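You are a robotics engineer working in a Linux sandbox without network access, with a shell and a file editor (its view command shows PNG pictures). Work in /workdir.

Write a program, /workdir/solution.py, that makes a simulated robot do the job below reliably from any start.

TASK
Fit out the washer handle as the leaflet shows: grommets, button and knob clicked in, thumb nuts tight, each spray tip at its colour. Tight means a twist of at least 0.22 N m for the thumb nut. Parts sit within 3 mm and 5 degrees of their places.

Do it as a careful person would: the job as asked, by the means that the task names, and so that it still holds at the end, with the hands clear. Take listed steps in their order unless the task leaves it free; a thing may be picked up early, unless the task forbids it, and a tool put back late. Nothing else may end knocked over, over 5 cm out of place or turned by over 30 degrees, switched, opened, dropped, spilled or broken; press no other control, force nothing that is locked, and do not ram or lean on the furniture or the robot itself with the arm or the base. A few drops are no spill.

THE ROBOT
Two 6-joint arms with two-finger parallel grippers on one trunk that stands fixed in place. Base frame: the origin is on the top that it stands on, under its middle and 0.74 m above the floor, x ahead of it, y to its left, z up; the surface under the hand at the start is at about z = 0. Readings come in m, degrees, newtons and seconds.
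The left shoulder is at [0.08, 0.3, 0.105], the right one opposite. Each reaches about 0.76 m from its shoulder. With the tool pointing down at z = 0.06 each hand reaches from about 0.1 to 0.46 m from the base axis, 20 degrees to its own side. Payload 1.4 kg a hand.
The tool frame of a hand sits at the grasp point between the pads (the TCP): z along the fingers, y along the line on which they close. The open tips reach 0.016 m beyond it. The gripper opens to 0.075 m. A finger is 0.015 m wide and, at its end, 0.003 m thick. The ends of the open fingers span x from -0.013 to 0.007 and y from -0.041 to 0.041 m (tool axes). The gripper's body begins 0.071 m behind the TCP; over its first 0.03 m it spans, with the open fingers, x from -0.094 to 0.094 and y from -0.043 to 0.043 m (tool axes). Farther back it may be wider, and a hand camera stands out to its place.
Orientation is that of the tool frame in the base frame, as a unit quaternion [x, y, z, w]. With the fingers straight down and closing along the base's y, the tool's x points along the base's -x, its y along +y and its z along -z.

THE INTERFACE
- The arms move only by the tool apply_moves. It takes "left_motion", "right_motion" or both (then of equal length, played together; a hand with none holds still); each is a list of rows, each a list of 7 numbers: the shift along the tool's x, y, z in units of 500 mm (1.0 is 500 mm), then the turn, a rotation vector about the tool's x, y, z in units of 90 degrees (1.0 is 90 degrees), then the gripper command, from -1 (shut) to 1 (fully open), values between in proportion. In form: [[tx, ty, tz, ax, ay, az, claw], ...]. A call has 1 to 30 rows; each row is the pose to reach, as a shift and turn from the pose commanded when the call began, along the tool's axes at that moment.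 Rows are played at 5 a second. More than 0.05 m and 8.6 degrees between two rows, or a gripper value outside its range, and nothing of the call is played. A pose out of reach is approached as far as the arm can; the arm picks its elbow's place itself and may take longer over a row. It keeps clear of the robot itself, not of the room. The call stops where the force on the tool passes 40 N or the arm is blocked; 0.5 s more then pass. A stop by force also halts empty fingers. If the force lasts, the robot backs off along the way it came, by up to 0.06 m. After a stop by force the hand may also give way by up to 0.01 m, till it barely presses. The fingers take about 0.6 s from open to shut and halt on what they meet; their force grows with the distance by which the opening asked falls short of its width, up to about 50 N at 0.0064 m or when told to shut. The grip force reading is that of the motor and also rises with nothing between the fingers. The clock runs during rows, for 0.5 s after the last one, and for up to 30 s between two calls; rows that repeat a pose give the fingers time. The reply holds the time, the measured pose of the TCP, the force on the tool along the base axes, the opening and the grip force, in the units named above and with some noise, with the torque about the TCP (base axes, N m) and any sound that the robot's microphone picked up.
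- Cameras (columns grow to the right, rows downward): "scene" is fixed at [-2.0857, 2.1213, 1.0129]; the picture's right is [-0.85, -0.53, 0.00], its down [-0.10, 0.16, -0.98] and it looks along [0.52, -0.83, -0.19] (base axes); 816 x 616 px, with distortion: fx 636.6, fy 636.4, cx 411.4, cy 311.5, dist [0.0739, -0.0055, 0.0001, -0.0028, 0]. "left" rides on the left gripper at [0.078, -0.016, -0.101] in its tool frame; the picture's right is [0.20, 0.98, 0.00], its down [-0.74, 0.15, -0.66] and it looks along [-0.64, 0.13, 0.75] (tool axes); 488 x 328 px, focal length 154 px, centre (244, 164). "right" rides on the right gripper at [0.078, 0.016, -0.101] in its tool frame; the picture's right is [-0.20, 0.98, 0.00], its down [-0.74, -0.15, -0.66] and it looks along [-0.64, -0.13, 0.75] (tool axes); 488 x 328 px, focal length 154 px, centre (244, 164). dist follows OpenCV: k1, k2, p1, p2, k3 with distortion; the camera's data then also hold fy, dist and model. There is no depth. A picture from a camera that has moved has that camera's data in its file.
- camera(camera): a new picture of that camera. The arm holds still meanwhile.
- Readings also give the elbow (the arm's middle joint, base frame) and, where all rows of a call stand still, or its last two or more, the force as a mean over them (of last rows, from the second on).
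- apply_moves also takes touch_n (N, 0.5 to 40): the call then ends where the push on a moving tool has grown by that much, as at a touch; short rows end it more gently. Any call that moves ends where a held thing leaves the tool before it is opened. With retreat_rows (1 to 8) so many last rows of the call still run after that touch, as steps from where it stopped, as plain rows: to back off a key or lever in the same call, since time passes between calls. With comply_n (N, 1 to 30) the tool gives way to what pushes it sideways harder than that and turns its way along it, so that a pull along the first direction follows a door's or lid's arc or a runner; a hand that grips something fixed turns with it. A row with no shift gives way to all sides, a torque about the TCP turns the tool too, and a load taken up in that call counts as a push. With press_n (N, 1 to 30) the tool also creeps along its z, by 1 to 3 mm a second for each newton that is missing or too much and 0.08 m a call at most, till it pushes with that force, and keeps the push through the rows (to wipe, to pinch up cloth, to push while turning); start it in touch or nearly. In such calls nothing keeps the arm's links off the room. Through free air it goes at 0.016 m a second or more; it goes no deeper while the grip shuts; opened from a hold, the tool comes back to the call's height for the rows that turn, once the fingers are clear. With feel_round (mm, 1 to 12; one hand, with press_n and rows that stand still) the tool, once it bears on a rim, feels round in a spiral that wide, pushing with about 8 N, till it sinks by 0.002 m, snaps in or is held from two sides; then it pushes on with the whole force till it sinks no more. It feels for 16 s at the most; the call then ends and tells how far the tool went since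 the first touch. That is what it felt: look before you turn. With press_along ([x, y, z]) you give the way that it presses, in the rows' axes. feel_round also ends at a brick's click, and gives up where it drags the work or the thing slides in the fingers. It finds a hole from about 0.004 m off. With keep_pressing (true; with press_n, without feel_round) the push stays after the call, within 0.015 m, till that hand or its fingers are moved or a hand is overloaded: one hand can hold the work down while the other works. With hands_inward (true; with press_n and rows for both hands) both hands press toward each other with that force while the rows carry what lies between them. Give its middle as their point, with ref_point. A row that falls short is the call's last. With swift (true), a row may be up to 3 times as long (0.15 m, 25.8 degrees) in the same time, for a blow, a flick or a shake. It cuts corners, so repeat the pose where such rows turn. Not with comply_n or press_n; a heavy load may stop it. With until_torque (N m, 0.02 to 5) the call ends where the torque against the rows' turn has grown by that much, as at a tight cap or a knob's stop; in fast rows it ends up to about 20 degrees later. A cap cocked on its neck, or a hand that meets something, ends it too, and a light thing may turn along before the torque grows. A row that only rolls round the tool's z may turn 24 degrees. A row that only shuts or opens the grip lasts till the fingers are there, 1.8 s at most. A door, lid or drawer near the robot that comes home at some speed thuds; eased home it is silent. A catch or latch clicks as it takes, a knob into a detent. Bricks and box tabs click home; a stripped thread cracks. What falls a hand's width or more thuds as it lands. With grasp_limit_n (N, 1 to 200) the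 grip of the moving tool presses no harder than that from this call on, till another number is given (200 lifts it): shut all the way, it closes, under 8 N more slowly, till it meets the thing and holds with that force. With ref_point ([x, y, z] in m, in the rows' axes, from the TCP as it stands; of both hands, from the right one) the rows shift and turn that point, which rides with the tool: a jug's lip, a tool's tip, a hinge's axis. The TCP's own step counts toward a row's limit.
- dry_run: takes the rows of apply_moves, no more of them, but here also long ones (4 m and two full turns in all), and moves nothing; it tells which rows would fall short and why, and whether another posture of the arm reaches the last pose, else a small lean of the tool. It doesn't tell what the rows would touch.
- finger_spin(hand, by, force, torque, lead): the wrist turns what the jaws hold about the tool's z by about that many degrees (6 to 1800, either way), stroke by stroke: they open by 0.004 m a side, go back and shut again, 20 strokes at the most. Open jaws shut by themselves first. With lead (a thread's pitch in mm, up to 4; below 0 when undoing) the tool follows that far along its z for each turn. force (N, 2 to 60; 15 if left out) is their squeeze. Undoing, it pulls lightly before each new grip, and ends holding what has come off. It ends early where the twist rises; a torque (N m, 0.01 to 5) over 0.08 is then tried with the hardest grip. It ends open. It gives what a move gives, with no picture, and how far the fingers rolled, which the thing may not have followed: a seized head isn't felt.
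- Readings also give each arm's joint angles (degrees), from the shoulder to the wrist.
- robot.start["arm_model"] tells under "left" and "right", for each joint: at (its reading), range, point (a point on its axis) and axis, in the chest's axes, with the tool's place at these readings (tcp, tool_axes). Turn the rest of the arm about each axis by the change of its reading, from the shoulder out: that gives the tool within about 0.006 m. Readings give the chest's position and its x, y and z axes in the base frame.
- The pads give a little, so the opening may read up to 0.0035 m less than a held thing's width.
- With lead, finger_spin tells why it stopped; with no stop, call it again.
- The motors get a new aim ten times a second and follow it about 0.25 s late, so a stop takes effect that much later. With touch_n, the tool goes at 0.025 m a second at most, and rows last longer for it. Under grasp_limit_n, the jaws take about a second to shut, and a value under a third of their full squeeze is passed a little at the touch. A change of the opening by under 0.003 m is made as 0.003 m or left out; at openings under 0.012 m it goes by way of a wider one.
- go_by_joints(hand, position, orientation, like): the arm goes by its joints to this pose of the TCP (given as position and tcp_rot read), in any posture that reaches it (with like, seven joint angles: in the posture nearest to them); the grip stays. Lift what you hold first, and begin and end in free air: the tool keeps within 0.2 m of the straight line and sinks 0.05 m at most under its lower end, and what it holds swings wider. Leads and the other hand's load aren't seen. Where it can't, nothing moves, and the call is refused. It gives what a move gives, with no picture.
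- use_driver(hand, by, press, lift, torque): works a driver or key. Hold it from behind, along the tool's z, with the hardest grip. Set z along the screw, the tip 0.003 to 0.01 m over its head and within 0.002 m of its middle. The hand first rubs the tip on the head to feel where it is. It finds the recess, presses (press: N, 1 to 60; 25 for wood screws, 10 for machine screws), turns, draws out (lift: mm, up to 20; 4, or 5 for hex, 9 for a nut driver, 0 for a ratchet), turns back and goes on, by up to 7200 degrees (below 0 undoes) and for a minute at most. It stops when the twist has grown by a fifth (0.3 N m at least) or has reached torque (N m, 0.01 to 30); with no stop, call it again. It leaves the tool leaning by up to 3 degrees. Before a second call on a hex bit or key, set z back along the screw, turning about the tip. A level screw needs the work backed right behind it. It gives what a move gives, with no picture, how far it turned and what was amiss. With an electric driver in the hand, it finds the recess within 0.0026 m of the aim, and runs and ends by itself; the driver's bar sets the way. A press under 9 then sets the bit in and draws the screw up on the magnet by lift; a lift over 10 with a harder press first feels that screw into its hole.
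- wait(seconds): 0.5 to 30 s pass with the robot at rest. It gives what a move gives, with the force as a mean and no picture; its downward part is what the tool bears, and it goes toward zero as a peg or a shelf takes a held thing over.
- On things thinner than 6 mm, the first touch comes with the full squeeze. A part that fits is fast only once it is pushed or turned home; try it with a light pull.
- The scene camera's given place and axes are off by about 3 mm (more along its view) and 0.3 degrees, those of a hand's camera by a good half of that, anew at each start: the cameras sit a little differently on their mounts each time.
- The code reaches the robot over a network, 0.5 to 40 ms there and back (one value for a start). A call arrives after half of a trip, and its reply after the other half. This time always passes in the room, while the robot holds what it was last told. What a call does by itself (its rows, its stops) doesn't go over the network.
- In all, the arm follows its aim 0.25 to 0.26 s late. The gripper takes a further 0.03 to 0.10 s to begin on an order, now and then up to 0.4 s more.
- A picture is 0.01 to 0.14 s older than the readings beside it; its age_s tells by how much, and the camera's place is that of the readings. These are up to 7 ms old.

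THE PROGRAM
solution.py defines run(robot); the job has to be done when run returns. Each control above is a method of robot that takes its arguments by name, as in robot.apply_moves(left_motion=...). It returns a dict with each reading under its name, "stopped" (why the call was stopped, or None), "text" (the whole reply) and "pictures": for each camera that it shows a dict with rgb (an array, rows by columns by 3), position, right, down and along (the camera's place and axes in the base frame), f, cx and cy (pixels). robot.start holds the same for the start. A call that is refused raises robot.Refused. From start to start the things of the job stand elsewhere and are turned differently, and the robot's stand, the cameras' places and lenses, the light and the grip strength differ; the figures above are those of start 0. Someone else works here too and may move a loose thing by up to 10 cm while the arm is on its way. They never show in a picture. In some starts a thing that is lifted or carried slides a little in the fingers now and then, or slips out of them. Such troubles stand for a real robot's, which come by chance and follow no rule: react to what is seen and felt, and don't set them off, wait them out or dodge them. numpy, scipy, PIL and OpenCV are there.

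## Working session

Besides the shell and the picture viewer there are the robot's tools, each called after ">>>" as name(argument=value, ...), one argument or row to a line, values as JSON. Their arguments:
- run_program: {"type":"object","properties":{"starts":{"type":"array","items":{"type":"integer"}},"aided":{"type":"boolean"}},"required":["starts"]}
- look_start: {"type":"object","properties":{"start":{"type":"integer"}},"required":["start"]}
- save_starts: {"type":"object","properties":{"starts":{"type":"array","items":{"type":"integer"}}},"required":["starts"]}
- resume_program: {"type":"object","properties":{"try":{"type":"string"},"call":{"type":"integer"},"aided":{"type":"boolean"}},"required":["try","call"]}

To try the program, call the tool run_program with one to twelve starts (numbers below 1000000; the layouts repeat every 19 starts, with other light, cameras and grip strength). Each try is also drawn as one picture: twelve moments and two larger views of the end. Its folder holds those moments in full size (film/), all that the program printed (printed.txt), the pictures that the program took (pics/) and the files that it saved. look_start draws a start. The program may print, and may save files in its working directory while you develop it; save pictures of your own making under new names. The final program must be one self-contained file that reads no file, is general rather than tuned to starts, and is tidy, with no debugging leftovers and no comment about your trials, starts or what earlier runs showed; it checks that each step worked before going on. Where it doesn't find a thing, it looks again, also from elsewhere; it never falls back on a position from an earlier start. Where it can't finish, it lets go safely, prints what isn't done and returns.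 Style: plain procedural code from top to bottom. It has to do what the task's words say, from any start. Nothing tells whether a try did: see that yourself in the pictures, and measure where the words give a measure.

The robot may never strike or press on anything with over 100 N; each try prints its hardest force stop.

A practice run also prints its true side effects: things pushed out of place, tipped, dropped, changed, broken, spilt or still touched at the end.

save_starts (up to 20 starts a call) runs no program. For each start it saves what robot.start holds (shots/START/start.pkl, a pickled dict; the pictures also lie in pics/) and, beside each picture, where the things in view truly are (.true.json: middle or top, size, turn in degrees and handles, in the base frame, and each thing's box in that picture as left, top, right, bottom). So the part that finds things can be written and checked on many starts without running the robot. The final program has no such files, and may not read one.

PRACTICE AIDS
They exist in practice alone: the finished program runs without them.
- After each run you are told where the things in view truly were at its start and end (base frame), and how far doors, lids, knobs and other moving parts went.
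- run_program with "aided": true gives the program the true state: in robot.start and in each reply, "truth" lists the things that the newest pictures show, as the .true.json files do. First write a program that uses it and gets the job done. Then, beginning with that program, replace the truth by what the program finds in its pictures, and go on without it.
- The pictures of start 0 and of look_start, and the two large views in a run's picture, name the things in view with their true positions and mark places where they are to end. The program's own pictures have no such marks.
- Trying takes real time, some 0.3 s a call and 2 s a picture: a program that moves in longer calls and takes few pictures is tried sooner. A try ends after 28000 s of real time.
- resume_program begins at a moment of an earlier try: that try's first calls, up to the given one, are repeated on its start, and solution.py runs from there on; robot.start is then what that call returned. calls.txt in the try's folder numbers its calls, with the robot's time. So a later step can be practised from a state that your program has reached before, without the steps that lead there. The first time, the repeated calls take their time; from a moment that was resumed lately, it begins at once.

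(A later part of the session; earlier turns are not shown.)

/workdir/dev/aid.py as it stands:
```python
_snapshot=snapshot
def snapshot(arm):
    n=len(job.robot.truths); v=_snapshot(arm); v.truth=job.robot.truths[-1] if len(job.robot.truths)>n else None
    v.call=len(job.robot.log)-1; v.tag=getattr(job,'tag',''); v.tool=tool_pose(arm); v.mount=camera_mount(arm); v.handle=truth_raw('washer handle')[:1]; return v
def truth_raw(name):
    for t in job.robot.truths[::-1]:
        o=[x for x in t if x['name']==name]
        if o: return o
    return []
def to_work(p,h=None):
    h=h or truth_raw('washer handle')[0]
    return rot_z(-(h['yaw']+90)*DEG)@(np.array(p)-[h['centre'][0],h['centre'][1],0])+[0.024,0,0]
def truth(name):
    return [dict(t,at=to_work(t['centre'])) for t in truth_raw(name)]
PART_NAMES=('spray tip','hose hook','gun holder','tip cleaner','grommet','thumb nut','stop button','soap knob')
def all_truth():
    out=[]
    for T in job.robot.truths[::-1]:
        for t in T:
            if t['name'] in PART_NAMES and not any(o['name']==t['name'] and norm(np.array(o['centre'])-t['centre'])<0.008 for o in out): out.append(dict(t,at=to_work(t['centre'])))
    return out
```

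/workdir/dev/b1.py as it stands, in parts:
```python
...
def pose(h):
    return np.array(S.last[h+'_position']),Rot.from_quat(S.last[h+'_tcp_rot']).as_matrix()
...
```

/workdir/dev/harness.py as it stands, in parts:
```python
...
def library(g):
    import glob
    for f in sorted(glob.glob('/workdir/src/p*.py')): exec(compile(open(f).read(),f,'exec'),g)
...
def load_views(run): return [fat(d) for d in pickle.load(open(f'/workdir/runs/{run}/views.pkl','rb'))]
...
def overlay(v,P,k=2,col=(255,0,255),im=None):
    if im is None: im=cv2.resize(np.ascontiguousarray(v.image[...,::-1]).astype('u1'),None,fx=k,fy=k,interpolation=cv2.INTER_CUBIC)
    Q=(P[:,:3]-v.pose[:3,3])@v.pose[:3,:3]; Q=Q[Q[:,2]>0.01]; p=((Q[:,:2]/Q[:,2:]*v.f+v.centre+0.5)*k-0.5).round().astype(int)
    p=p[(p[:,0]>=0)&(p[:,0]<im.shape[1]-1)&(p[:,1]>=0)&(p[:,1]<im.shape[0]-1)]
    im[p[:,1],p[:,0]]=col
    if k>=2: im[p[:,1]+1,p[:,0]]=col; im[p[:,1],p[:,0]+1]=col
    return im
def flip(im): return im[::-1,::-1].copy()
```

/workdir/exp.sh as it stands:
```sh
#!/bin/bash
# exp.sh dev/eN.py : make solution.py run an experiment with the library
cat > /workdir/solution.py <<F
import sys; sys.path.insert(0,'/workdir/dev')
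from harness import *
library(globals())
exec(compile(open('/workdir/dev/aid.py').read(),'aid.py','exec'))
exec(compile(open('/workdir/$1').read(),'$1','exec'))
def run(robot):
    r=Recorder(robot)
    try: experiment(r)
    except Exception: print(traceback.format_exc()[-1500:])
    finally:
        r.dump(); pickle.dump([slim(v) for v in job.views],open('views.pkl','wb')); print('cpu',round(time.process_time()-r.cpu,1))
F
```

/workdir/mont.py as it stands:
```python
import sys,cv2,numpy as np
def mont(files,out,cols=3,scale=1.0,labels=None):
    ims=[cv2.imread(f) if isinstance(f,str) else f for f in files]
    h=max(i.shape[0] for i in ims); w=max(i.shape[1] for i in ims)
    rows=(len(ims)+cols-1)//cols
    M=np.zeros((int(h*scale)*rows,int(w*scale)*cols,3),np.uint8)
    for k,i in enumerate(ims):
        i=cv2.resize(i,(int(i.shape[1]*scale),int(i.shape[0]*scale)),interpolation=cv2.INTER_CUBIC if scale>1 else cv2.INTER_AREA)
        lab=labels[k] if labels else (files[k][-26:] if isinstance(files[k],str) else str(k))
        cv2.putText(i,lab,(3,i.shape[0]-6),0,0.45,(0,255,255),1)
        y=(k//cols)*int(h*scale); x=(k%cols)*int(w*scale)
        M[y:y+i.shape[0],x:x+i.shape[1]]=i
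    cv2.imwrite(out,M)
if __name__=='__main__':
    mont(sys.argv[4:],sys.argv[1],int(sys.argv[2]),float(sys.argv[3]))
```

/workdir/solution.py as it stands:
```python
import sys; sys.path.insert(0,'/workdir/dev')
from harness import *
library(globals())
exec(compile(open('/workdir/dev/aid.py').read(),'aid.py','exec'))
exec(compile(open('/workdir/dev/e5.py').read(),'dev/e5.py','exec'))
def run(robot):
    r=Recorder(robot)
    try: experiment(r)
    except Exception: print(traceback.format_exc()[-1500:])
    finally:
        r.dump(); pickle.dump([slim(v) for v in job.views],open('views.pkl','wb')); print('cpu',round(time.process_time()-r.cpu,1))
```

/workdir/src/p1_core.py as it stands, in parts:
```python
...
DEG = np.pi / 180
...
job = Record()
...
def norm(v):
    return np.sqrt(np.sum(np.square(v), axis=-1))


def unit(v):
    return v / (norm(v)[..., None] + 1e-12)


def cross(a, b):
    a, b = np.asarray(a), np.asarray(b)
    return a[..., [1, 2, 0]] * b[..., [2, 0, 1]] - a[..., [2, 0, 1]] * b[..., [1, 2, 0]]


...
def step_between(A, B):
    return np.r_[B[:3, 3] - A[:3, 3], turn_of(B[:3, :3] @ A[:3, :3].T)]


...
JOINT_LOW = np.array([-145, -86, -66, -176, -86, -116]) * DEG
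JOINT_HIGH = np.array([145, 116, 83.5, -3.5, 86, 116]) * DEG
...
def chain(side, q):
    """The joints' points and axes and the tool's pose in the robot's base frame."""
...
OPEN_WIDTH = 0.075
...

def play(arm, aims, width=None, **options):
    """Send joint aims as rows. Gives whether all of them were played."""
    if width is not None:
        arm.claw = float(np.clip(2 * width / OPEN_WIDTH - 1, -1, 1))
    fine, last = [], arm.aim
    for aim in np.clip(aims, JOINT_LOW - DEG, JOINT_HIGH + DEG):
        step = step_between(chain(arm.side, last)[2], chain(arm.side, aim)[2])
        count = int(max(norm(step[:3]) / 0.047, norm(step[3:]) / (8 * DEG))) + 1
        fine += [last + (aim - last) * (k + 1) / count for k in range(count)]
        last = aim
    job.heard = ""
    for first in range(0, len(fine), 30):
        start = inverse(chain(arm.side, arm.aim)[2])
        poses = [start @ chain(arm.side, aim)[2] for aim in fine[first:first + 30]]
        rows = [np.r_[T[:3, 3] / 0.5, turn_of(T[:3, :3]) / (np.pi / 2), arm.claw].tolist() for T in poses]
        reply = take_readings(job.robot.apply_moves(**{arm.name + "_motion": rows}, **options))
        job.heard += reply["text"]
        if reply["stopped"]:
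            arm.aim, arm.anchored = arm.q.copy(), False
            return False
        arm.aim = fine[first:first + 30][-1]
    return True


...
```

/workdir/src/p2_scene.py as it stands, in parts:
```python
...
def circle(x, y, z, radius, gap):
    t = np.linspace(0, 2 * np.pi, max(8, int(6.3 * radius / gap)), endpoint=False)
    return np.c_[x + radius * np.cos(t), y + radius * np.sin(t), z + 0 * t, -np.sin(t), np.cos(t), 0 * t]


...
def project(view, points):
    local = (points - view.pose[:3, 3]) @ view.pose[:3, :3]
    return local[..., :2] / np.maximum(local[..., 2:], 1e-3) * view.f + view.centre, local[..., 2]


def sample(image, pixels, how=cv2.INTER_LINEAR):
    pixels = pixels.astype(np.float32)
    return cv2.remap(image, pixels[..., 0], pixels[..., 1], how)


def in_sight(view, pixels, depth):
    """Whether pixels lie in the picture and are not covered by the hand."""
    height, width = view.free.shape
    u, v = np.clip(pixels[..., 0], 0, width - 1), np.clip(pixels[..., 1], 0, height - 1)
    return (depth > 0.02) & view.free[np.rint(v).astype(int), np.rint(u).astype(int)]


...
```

>>> run_program(
  starts=[0,13],
  aided=true,
)

```text
start 0: the program ran to its end; ended at 4 s after 4 calls; force stops 0; side effects: none; picture: runs/011_start0/film.png
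truly, at the start (base frame, m): washer handle middle [0.289, 0.24, 0.037], turned -90.0 degrees; spray tip middle [0.36, -0.1, 0.033], turned -90.0 degrees; spray tip middle [0.341, -0.137, 0.029], turned 57.0 degrees; spray tip middle [0.21, -0.1, 0.033], turned -90.0 degrees; hose hook middle [0.07, 0.601, 0.016], turned -71.0 degrees; gun holder middle [0.246, 0.671, 0.039], turned -31.0 degrees; grommet middle [0.428, -0.066, 0.02], turned 51.0 degrees; thumb nut middle [0.177, 0.551, 0.021], turned 11.0 degrees; thumb nut middle [0.266, 0.553, 0.021], turned -134.0 degrees; stop button middle [0.361, 0.576, 0.024], turned 117.0 degrees; soap knob middle [0.406, 0.652, 0.021], turned 64.0 degrees; handle panel leaflet middle [0.563, 0.258, 0.133], turned -91.0 degrees; handle board middle [0.285, 0.24, 0.016], turned -90.0 degrees; orange t-shirt middle [0.566, -0.134, 0.046], its own corners (two of the hem, then the upper outer ends) [[0.468, -0.091, 0.002], [0.5, -0.11, 0.001], [0.47, -0.174, 0.03], [0.47, -0.159, 0.004]], the middle of its top edge [0.625, -0.155, 0.079], 12% lying open; folded orange t-shirt middle [0.143, -0.171, -0.17], turned -179.0 degrees; folded orange t-shirt middle [0.148, -0.165, -0.189], turned 179.0 degrees
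truly, at the end (base frame, m): washer handle middle [0.289, 0.24, 0.037], turned -90.0 degrees; spray tip middle [0.36, -0.1, 0.033], turned -90.0 degrees; spray tip middle [0.341, -0.137, 0.029], turned 57.0 degrees; spray tip middle [0.21, -0.1, 0.033], turned -90.0 degrees; hose hook middle [0.07, 0.601, 0.016], turned -71.0 degrees; gun holder middle [0.246, 0.671, 0.039], turned -31.0 degrees; grommet middle [0.428, -0.066, 0.02], turned 51.0 degrees; thumb nut middle [0.177, 0.551, 0.021], turned 11.0 degrees; thumb nut middle [0.266, 0.553, 0.021], turned -134.0 degrees; stop button middle [0.361, 0.576, 0.024], turned 117.0 degrees; soap knob middle [0.406, 0.652, 0.021], turned 64.0 degrees; orange t-shirt middle [0.566, -0.134, 0.046], its own corners (two of the hem, then the upper outer ends) [[0.468, -0.091, 0.002], [0.5, -0.11, 0.001], [0.47, -0.174, 0.03], [0.47, -0.159, 0.004]], the middle of its top edge [0.625, -0.155, 0.079], 12% lying open; handle board middle [0.285, 0.24, 0.016], turned -90.0 degrees; handle panel leaflet middle [0.563, 0.258, 0.133], turned -91.0 degrees; folded orange t-shirt middle [0.143, -0.171, -0.17], turned -179.0 degrees; folded orange t-shirt middle [0.148, -0.165, -0.189], turned 179.0 degrees
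Traceback (most recent call last):
  File "solution.py", line 8, in run
    try: experiment(r)
         ~~~~~~~~~~^^^
  File "dev/e5.py", line 2, in experiment
    ok=begin(robot); n0=len(job.views)
  File "/workdir/src/p3_start.py", line 277, in begin
    go_unsighted(arm, [0.24, 0.5 * arm.side, 0.17], tool_axes(25 * DEG * arm.side, 12 * DEG))
    ~~~~~~~~~~~~^^^^^^^^^^^^^^^^^^^^^^^^^^^^^^^^^^^^^^^^^^^^^^^^^^^^^^^^^^^^^^^^^^^^^^^^^^^^^
  File "/workdir/src/p3_start.py", line 232, in go_unsighted
    play(arm, [raised(arm.q, max(0.15 - chain(arm.side, arm.q)[2][2, 3], 0)), q, q], 0.0)
    ~~~~^^^^^^^^^^^^^^^^^^^^^^^^^^^^^^^^^^^^^^^^^^^^^^^^^^^^^^^^^^^^^^^^^^^^^^^^^^^^^^^^^
  File "/workdir/src/p1_core.py", line 287, in play
    reply = take_readings(job.robot.apply_moves(**{arm.name + "_motion": rows}, **options))
                          ~~~~~~~~~~~~~~~~~~~~~^^^^^^^^^^^^^^^^^^^^^^^^^^^^^^^^^^^^^^^^^^^
  File "/workdir/dev/harness.py", line 16, in f
    try: r=getattr(s.r,name)(**k)
           ~~~~~~~~~~~~~~~~~^^^^^
Refused: row 2 steps farther than a row can; nothing moved

cpu 0.0

start 13: the program ran to its end; ended at 4 s after 4 calls; force stops 0; side effects: none; picture: runs/011_start13/film.png
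truly, at the start (base frame, m): washer handle middle [0.339, 0.19, 0.037], turned -90.0 degrees; spray tip middle [0.345, -0.197, 0.029], turned -119.0 degrees; spray tip middle [0.41, -0.15, 0.033], turned -90.0 degrees; spray tip middle [0.382, -0.196, 0.029], turned -2.0 degrees; hose hook middle [0.252, 0.452, 0.04], turned 88.0 degrees; gun holder middle [0.468, 0.61, 0.038], turned 83.0 degrees; tip cleaner middle [0.484, -0.178, 0.033], turned -169.0 degrees; grommet middle [0.335, -0.07, 0.02], turned -90.0 degrees; grommet middle [0.409, -0.055, 0.02], turned 134.0 degrees; grommet middle [0.455, -0.07, 0.02], turned -90.0 degrees; thumb nut middle [0.222, 0.596, 0.021], turned -92.0 degrees; thumb nut middle [0.304, 0.589, 0.021], turned 118.0 degrees; stop button middle [0.351, 0.658, 0.012], turned 129.0 degrees; soap knob middle [0.489, 0.515, 0.021], turned -167.0 degrees; handle board middle [0.335, 0.19, 0.016], turned -90.0 degrees; handle panel leaflet middle [0.615, 0.201, 0.133], turned -89.0 degrees
truly, at the end (base frame, m): washer handle middle [0.339, 0.19, 0.037], turned -90.0 degrees; spray tip middle [0.345, -0.197, 0.029], turned -119.0 degrees; spray tip middle [0.41, -0.15, 0.033], turned -90.0 degrees; spray tip middle [0.382, -0.196, 0.029], turned -2.0 degrees; hose hook middle [0.252, 0.452, 0.04], turned 88.0 degrees; gun holder middle [0.468, 0.61, 0.038], turned 83.0 degrees; tip cleaner middle [0.484, -0.178, 0.033], turned -169.0 degrees; grommet middle [0.335, -0.07, 0.02], turned -90.0 degrees; grommet middle [0.409, -0.055, 0.02], turned 134.0 degrees; grommet middle [0.455, -0.07, 0.02], turned -90.0 degrees; thumb nut middle [0.222, 0.596, 0.021], turned -92.0 degrees; thumb nut middle [0.304, 0.589, 0.021], turned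 118.0 degrees; stop button middle [0.351, 0.658, 0.012], turned 129.0 degrees; soap knob middle [0.489, 0.515, 0.021], turned -167.0 degrees; orange t-shirt middle [0.616, -0.184, 0.046], its own corners (two of the hem, then the upper outer ends) [[0.518, -0.141, 0.002], [0.55, -0.16, 0.001], [0.52, -0.224, 0.03], [0.52, -0.209, 0.004]], the middle of its top edge [0.675, -0.205, 0.079], 12% lying open; folded orange t-shirt middle [0.193, -0.221, -0.17], turned -179.0 degrees
Traceback (most recent call last):
  File "solution.py", line 8, in run
    try: experiment(r)
         ~~~~~~~~~~^^^
  File "dev/e5.py", line 2, in experiment
    ok=begin(robot); n0=len(job.views)
  File "/workdir/src/p3_start.py", line 277, in begin
    go_unsighted(arm, [0.24, 0.5 * arm.side, 0.17], tool_axes(25 * DEG * arm.side, 12 * DEG))
    ~~~~~~~~~~~~^^^^^^^^^^^^^^^^^^^^^^^^^^^^^^^^^^^^^^^^^^^^^^^^^^^^^^^^^^^^^^^^^^^^^^^^^^^^^
  File "/workdir/src/p3_start.py", line 232, in go_unsighted
    play(arm, [raised(arm.q, max(0.15 - chain(arm.side, arm.q)[2][2, 3], 0)), q, q], 0.0)
    ~~~~^^^^^^^^^^^^^^^^^^^^^^^^^^^^^^^^^^^^^^^^^^^^^^^^^^^^^^^^^^^^^^^^^^^^^^^^^^^^^^^^^
  File "/workdir/src/p1_core.py", line 287, in play
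    reply = take_readings(job.robot.apply_moves(**{arm.name + "_motion": rows}, **options))
                          ~~~~~~~~~~~~~~~~~~~~~^^^^^^^^^^^^^^^^^^^^^^^^^^^^^^^^^^^^^^^^^^^
  File "/workdir/dev/harness.py", line 16, in f
    try: r=getattr(s.r,name)(**k)
           ~~~~~~~~~~~~~~~~~^^^^^
Refused: row 2 steps farther than a row can; nothing moved

cpu 0.0
```

```bash
cd /workdir; python - <<'E'
s=open('src/p1_core.py').read()
a=s.index('def play('); b=s.index('    job.heard = ""')
s=s[:a]+'''def small_steps(side, a, b):
    """Joint aims from a to b, each within a row's limits of the one before."""
    for count in itertools.count(1):
        aims = [a + (b - a) * k / count for k in range(count + 1)]
        poses = [chain(side, aim)[2] for aim in aims]
        steps = np.array([step_between(A, B) for A, B in zip(poses, poses[1:])])
        if norm(steps[:, :3]).max() < 0.048 and norm(steps[:, 3:]).max() < 8.2 * DEG:
            return aims[1:]


def play(arm, aims, width=None, **options):
    """Send joint aims as rows. Gives whether all of them were played."""
    if width is not None:
        arm.claw = float(np.clip(2 * width / OPEN_WIDTH - 1, -1, 1))
    aims = [arm.aim, *np.clip(aims, JOINT_LOW - DEG, JOINT_HIGH + DEG)]
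    fine = [aim for a, b in zip(aims, aims[1:]) for aim in small_steps(arm.side, a, b)]
'''+s[b:]
s=s.replace("range(0, len(fine), 30)","range(0, len(fine), 20)").replace("first + 30","first + 20")
open('src/p1_core.py','w').write(s)
E
sed -i "s/except Exception: print(traceback.format_exc()\[-1500:\])/except Exception as e: print('CRASH',repr(e),[(os.path.basename(f.filename),f.lineno,f.name) for f in traceback.extract_tb(e.__traceback__)[1:]])/" exp.sh; ./exp.sh dev/e5.py
```

```text
(no output)
```

>>> run_program(
  starts=[0],
  aided=true,
)

```text
start 0: the program ran to its end; ended at 232 s after 127 calls; force stops 0; side effects: none; picture: runs/012_start0/film.png
truly, at the start (base frame, m): washer handle middle [0.289, 0.24, 0.037], turned -90.0 degrees; spray tip middle [0.36, -0.1, 0.033], turned -90.0 degrees; spray tip middle [0.341, -0.137, 0.029], turned 57.0 degrees; spray tip middle [0.21, -0.1, 0.033], turned -90.0 degrees; hose hook middle [0.07, 0.601, 0.016], turned -71.0 degrees; gun holder middle [0.246, 0.671, 0.039], turned -31.0 degrees; grommet middle [0.428, -0.066, 0.02], turned 51.0 degrees; thumb nut middle [0.177, 0.551, 0.021], turned 11.0 degrees; thumb nut middle [0.266, 0.553, 0.021], turned -134.0 degrees; stop button middle [0.361, 0.576, 0.024], turned 117.0 degrees; soap knob middle [0.406, 0.652, 0.021], turned 64.0 degrees; handle panel leaflet middle [0.563, 0.258, 0.133], turned -91.0 degrees; handle board middle [0.285, 0.24, 0.016], turned -90.0 degrees; orange t-shirt middle [0.566, -0.134, 0.046], its own corners (two of the hem, then the upper outer ends) [[0.468, -0.091, 0.002], [0.5, -0.11, 0.001], [0.47, -0.174, 0.03], [0.47, -0.159, 0.004]], the middle of its top edge [0.625, -0.155, 0.079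], 12% lying open; folded orange t-shirt middle [0.143, -0.171, -0.17], turned -179.0 degrees; folded orange t-shirt middle [0.148, -0.165, -0.189], turned 179.0 degrees
truly, at the end (base frame, m): washer handle middle [0.289, 0.24, 0.037], turned -90.0 degrees; spray tip middle [0.36, -0.1, 0.033], turned -90.0 degrees; spray tip middle [0.21, -0.1, 0.033], turned -90.0 degrees; hose hook middle [0.07, 0.601, 0.016], turned -71.0 degrees; gun holder middle [0.246, 0.671, 0.039], turned -31.0 degrees; thumb nut middle [0.177, 0.551, 0.021], turned 11.0 degrees; thumb nut middle [0.266, 0.553, 0.021], turned -134.0 degrees; stop button middle [0.361, 0.576, 0.024], turned 117.0 degrees; soap knob middle [0.406, 0.652, 0.021], turned 64.0 degrees; blue tray middle [0.145, 0.68, -0.196], turned -90.0 degrees
17 parts; views 10 17 24 unfit 1 117
unfit 13 52
cpu 6.6
```

```bash
cd /workdir/dev; cat > t1.py <<'E'
from harness import *
library(globals())
V=load_views('012_start0'); print(' '.join('%d%s%.2f'%(i,v.name[0],v.share) for i,v in enumerate(V)))
mont([flip(overlay(v,FIXTURE_EDGES,1)) for v in V[10:24]+V[24:26]],'/tmp/m.png',4,0.82,[str(i) for i in range(10,26)])
E
python t1.py
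```

```text
0l0.89 1l0.73 2l0.87 3l0.83 4l0.85 5r0.93 6r0.94 7r0.94 8r0.79 9r0.91 10r0.83 11r0.58 12r0.69 13r0.68 14r0.66 15r0.73 16r0.59 17l0.80 18l0.90 19l0.74 20l0.86 21l0.80 22l0.82 23l0.63 24r0.65 25r0.67 26r0.66 27r0.78 28r0.55 29r0.88 30r0.75 31r0.77 32r0.65 33r0.67 34r0.66 35r0.58 36l0.74 37l1.00 38l0.96 39l0.90 40l0.88 41l0.85 42l0.00 43l0.88 44l0.56 45l0.65 46l0.89 47l0.75 48l1.00 49l1.00 50l0.82 51l1.00
```

View /tmp/m.png

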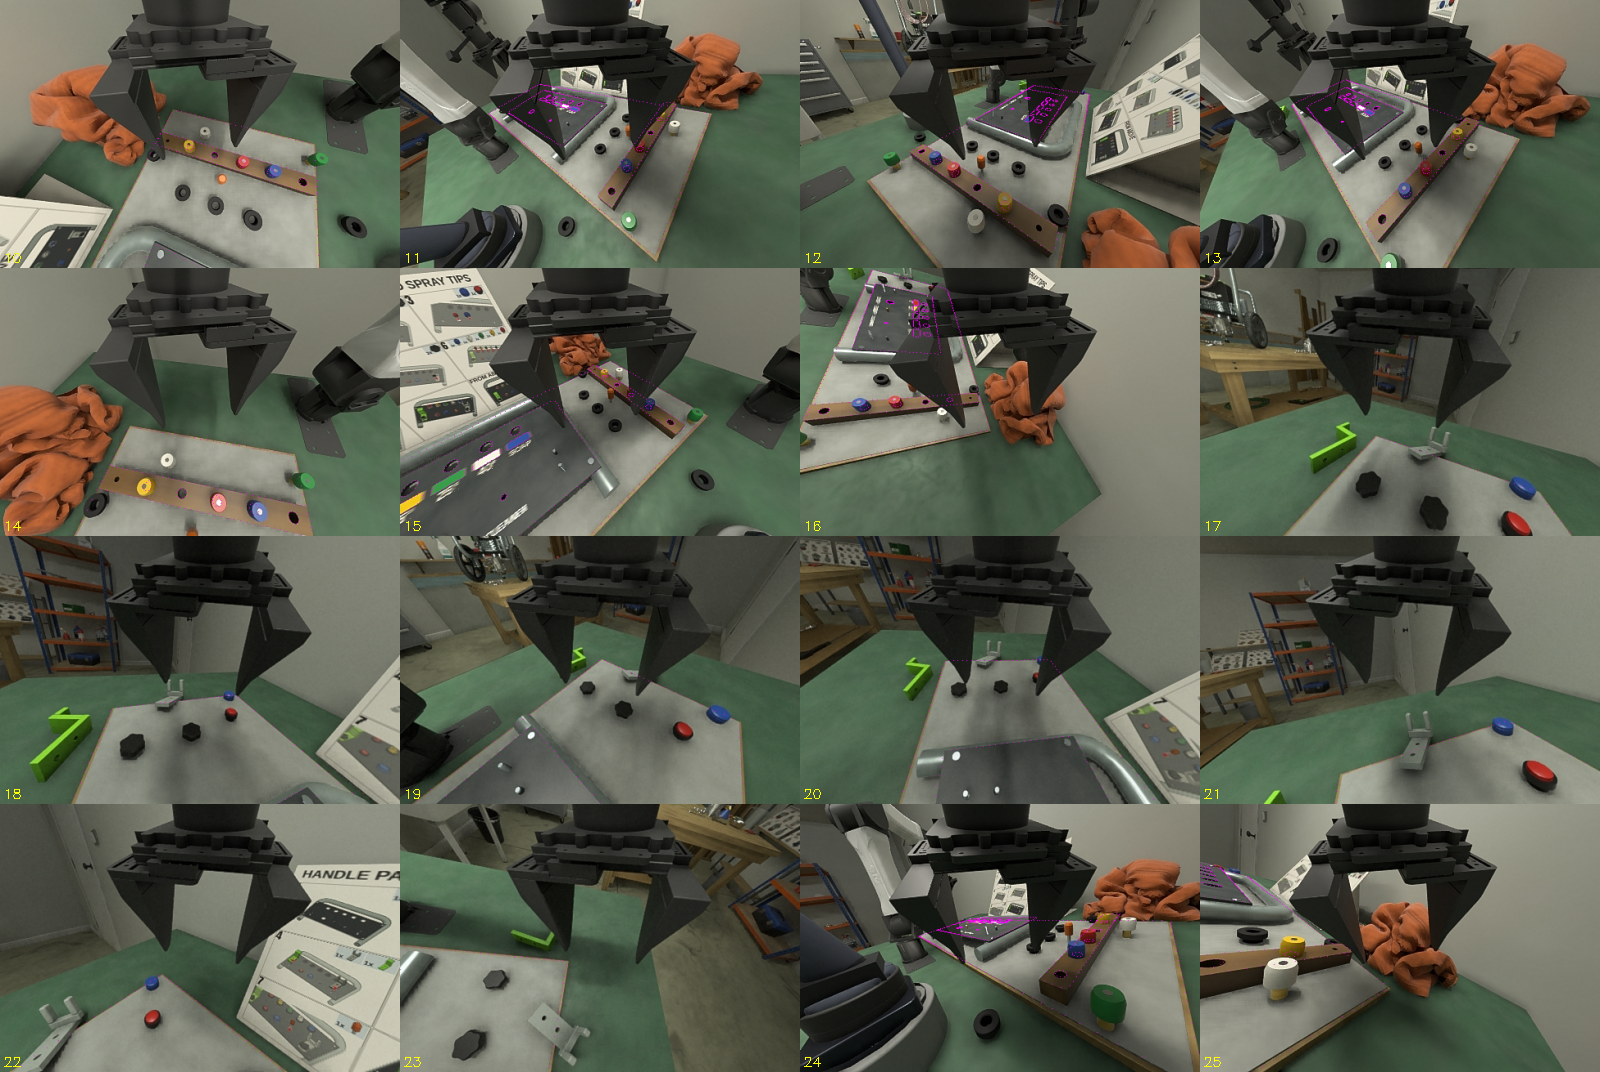

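```bash
cd /workdir/dev; cat > t1.py <<'E'
from harness import *
library(globals())
V=load_views('012_start0')
xs,ys=np.arange(0.45,-0.45,-0.002),np.arange(0.75,-0.75,-0.002)
G=np.stack(np.broadcast_arrays(xs[:,None],ys[None],0.0),-1); S=[]
for v in V:
    p,d=project(v,G); ok=in_sight(v,p,d)&(d<0.7); im=sample(v.image,p); im[~ok]=np.nan; S.append(im)
import warnings; warnings.simplefilter('ignore')
S=np.array(S); g=S[...,1]-S[...,0]/2-S[...,2]/2; g=np.where(np.isnan(g),-999,g/(S.sum(-1)+30)); k=g.argmax(0); im=np.nan_to_num(np.take_along_axis(S,k[None,...,None],0)[0])[...,::-1].astype('u1').copy()
for x in np.arange(-0.4,0.41,0.1): im[int((0.45-x)/0.002),::4]=(0,0,255)
for y in np.arange(-0.7,0.71,0.1): im[::4,int((0.75-y)/0.002)]=(0,0,255)
cv2.circle(im,(int((0.75+0.24)/0.002),int((0.45+0.265)/0.002)),35,(0,255,255))
cv2.imwrite('/tmp/m2.png',im)
def crop(v,c,half,n=260):
    z=unit(c-v.pose[:3,3]); x=unit(cross(z,UP)); y=cross(z,x); a=np.linspace(-half,half,n)
    return np.clip(sample(v.image,project(v,c+a[None,:,None]*x+a[:,None,None]*y)[0],cv2.INTER_CUBIC),0,255)
C=[v for v in V if hasattr(v,'target')]
mont([(255*(crop(v,v.target['at'],max(v.target['size'])*0.75,200)[...,::-1]/255)**0.7).astype('u1').copy() for v in C],'/tmp/m.png',8,1,[str(i) for i in range(len(C))])
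E
python t1.py
```

```text
(no output)
```

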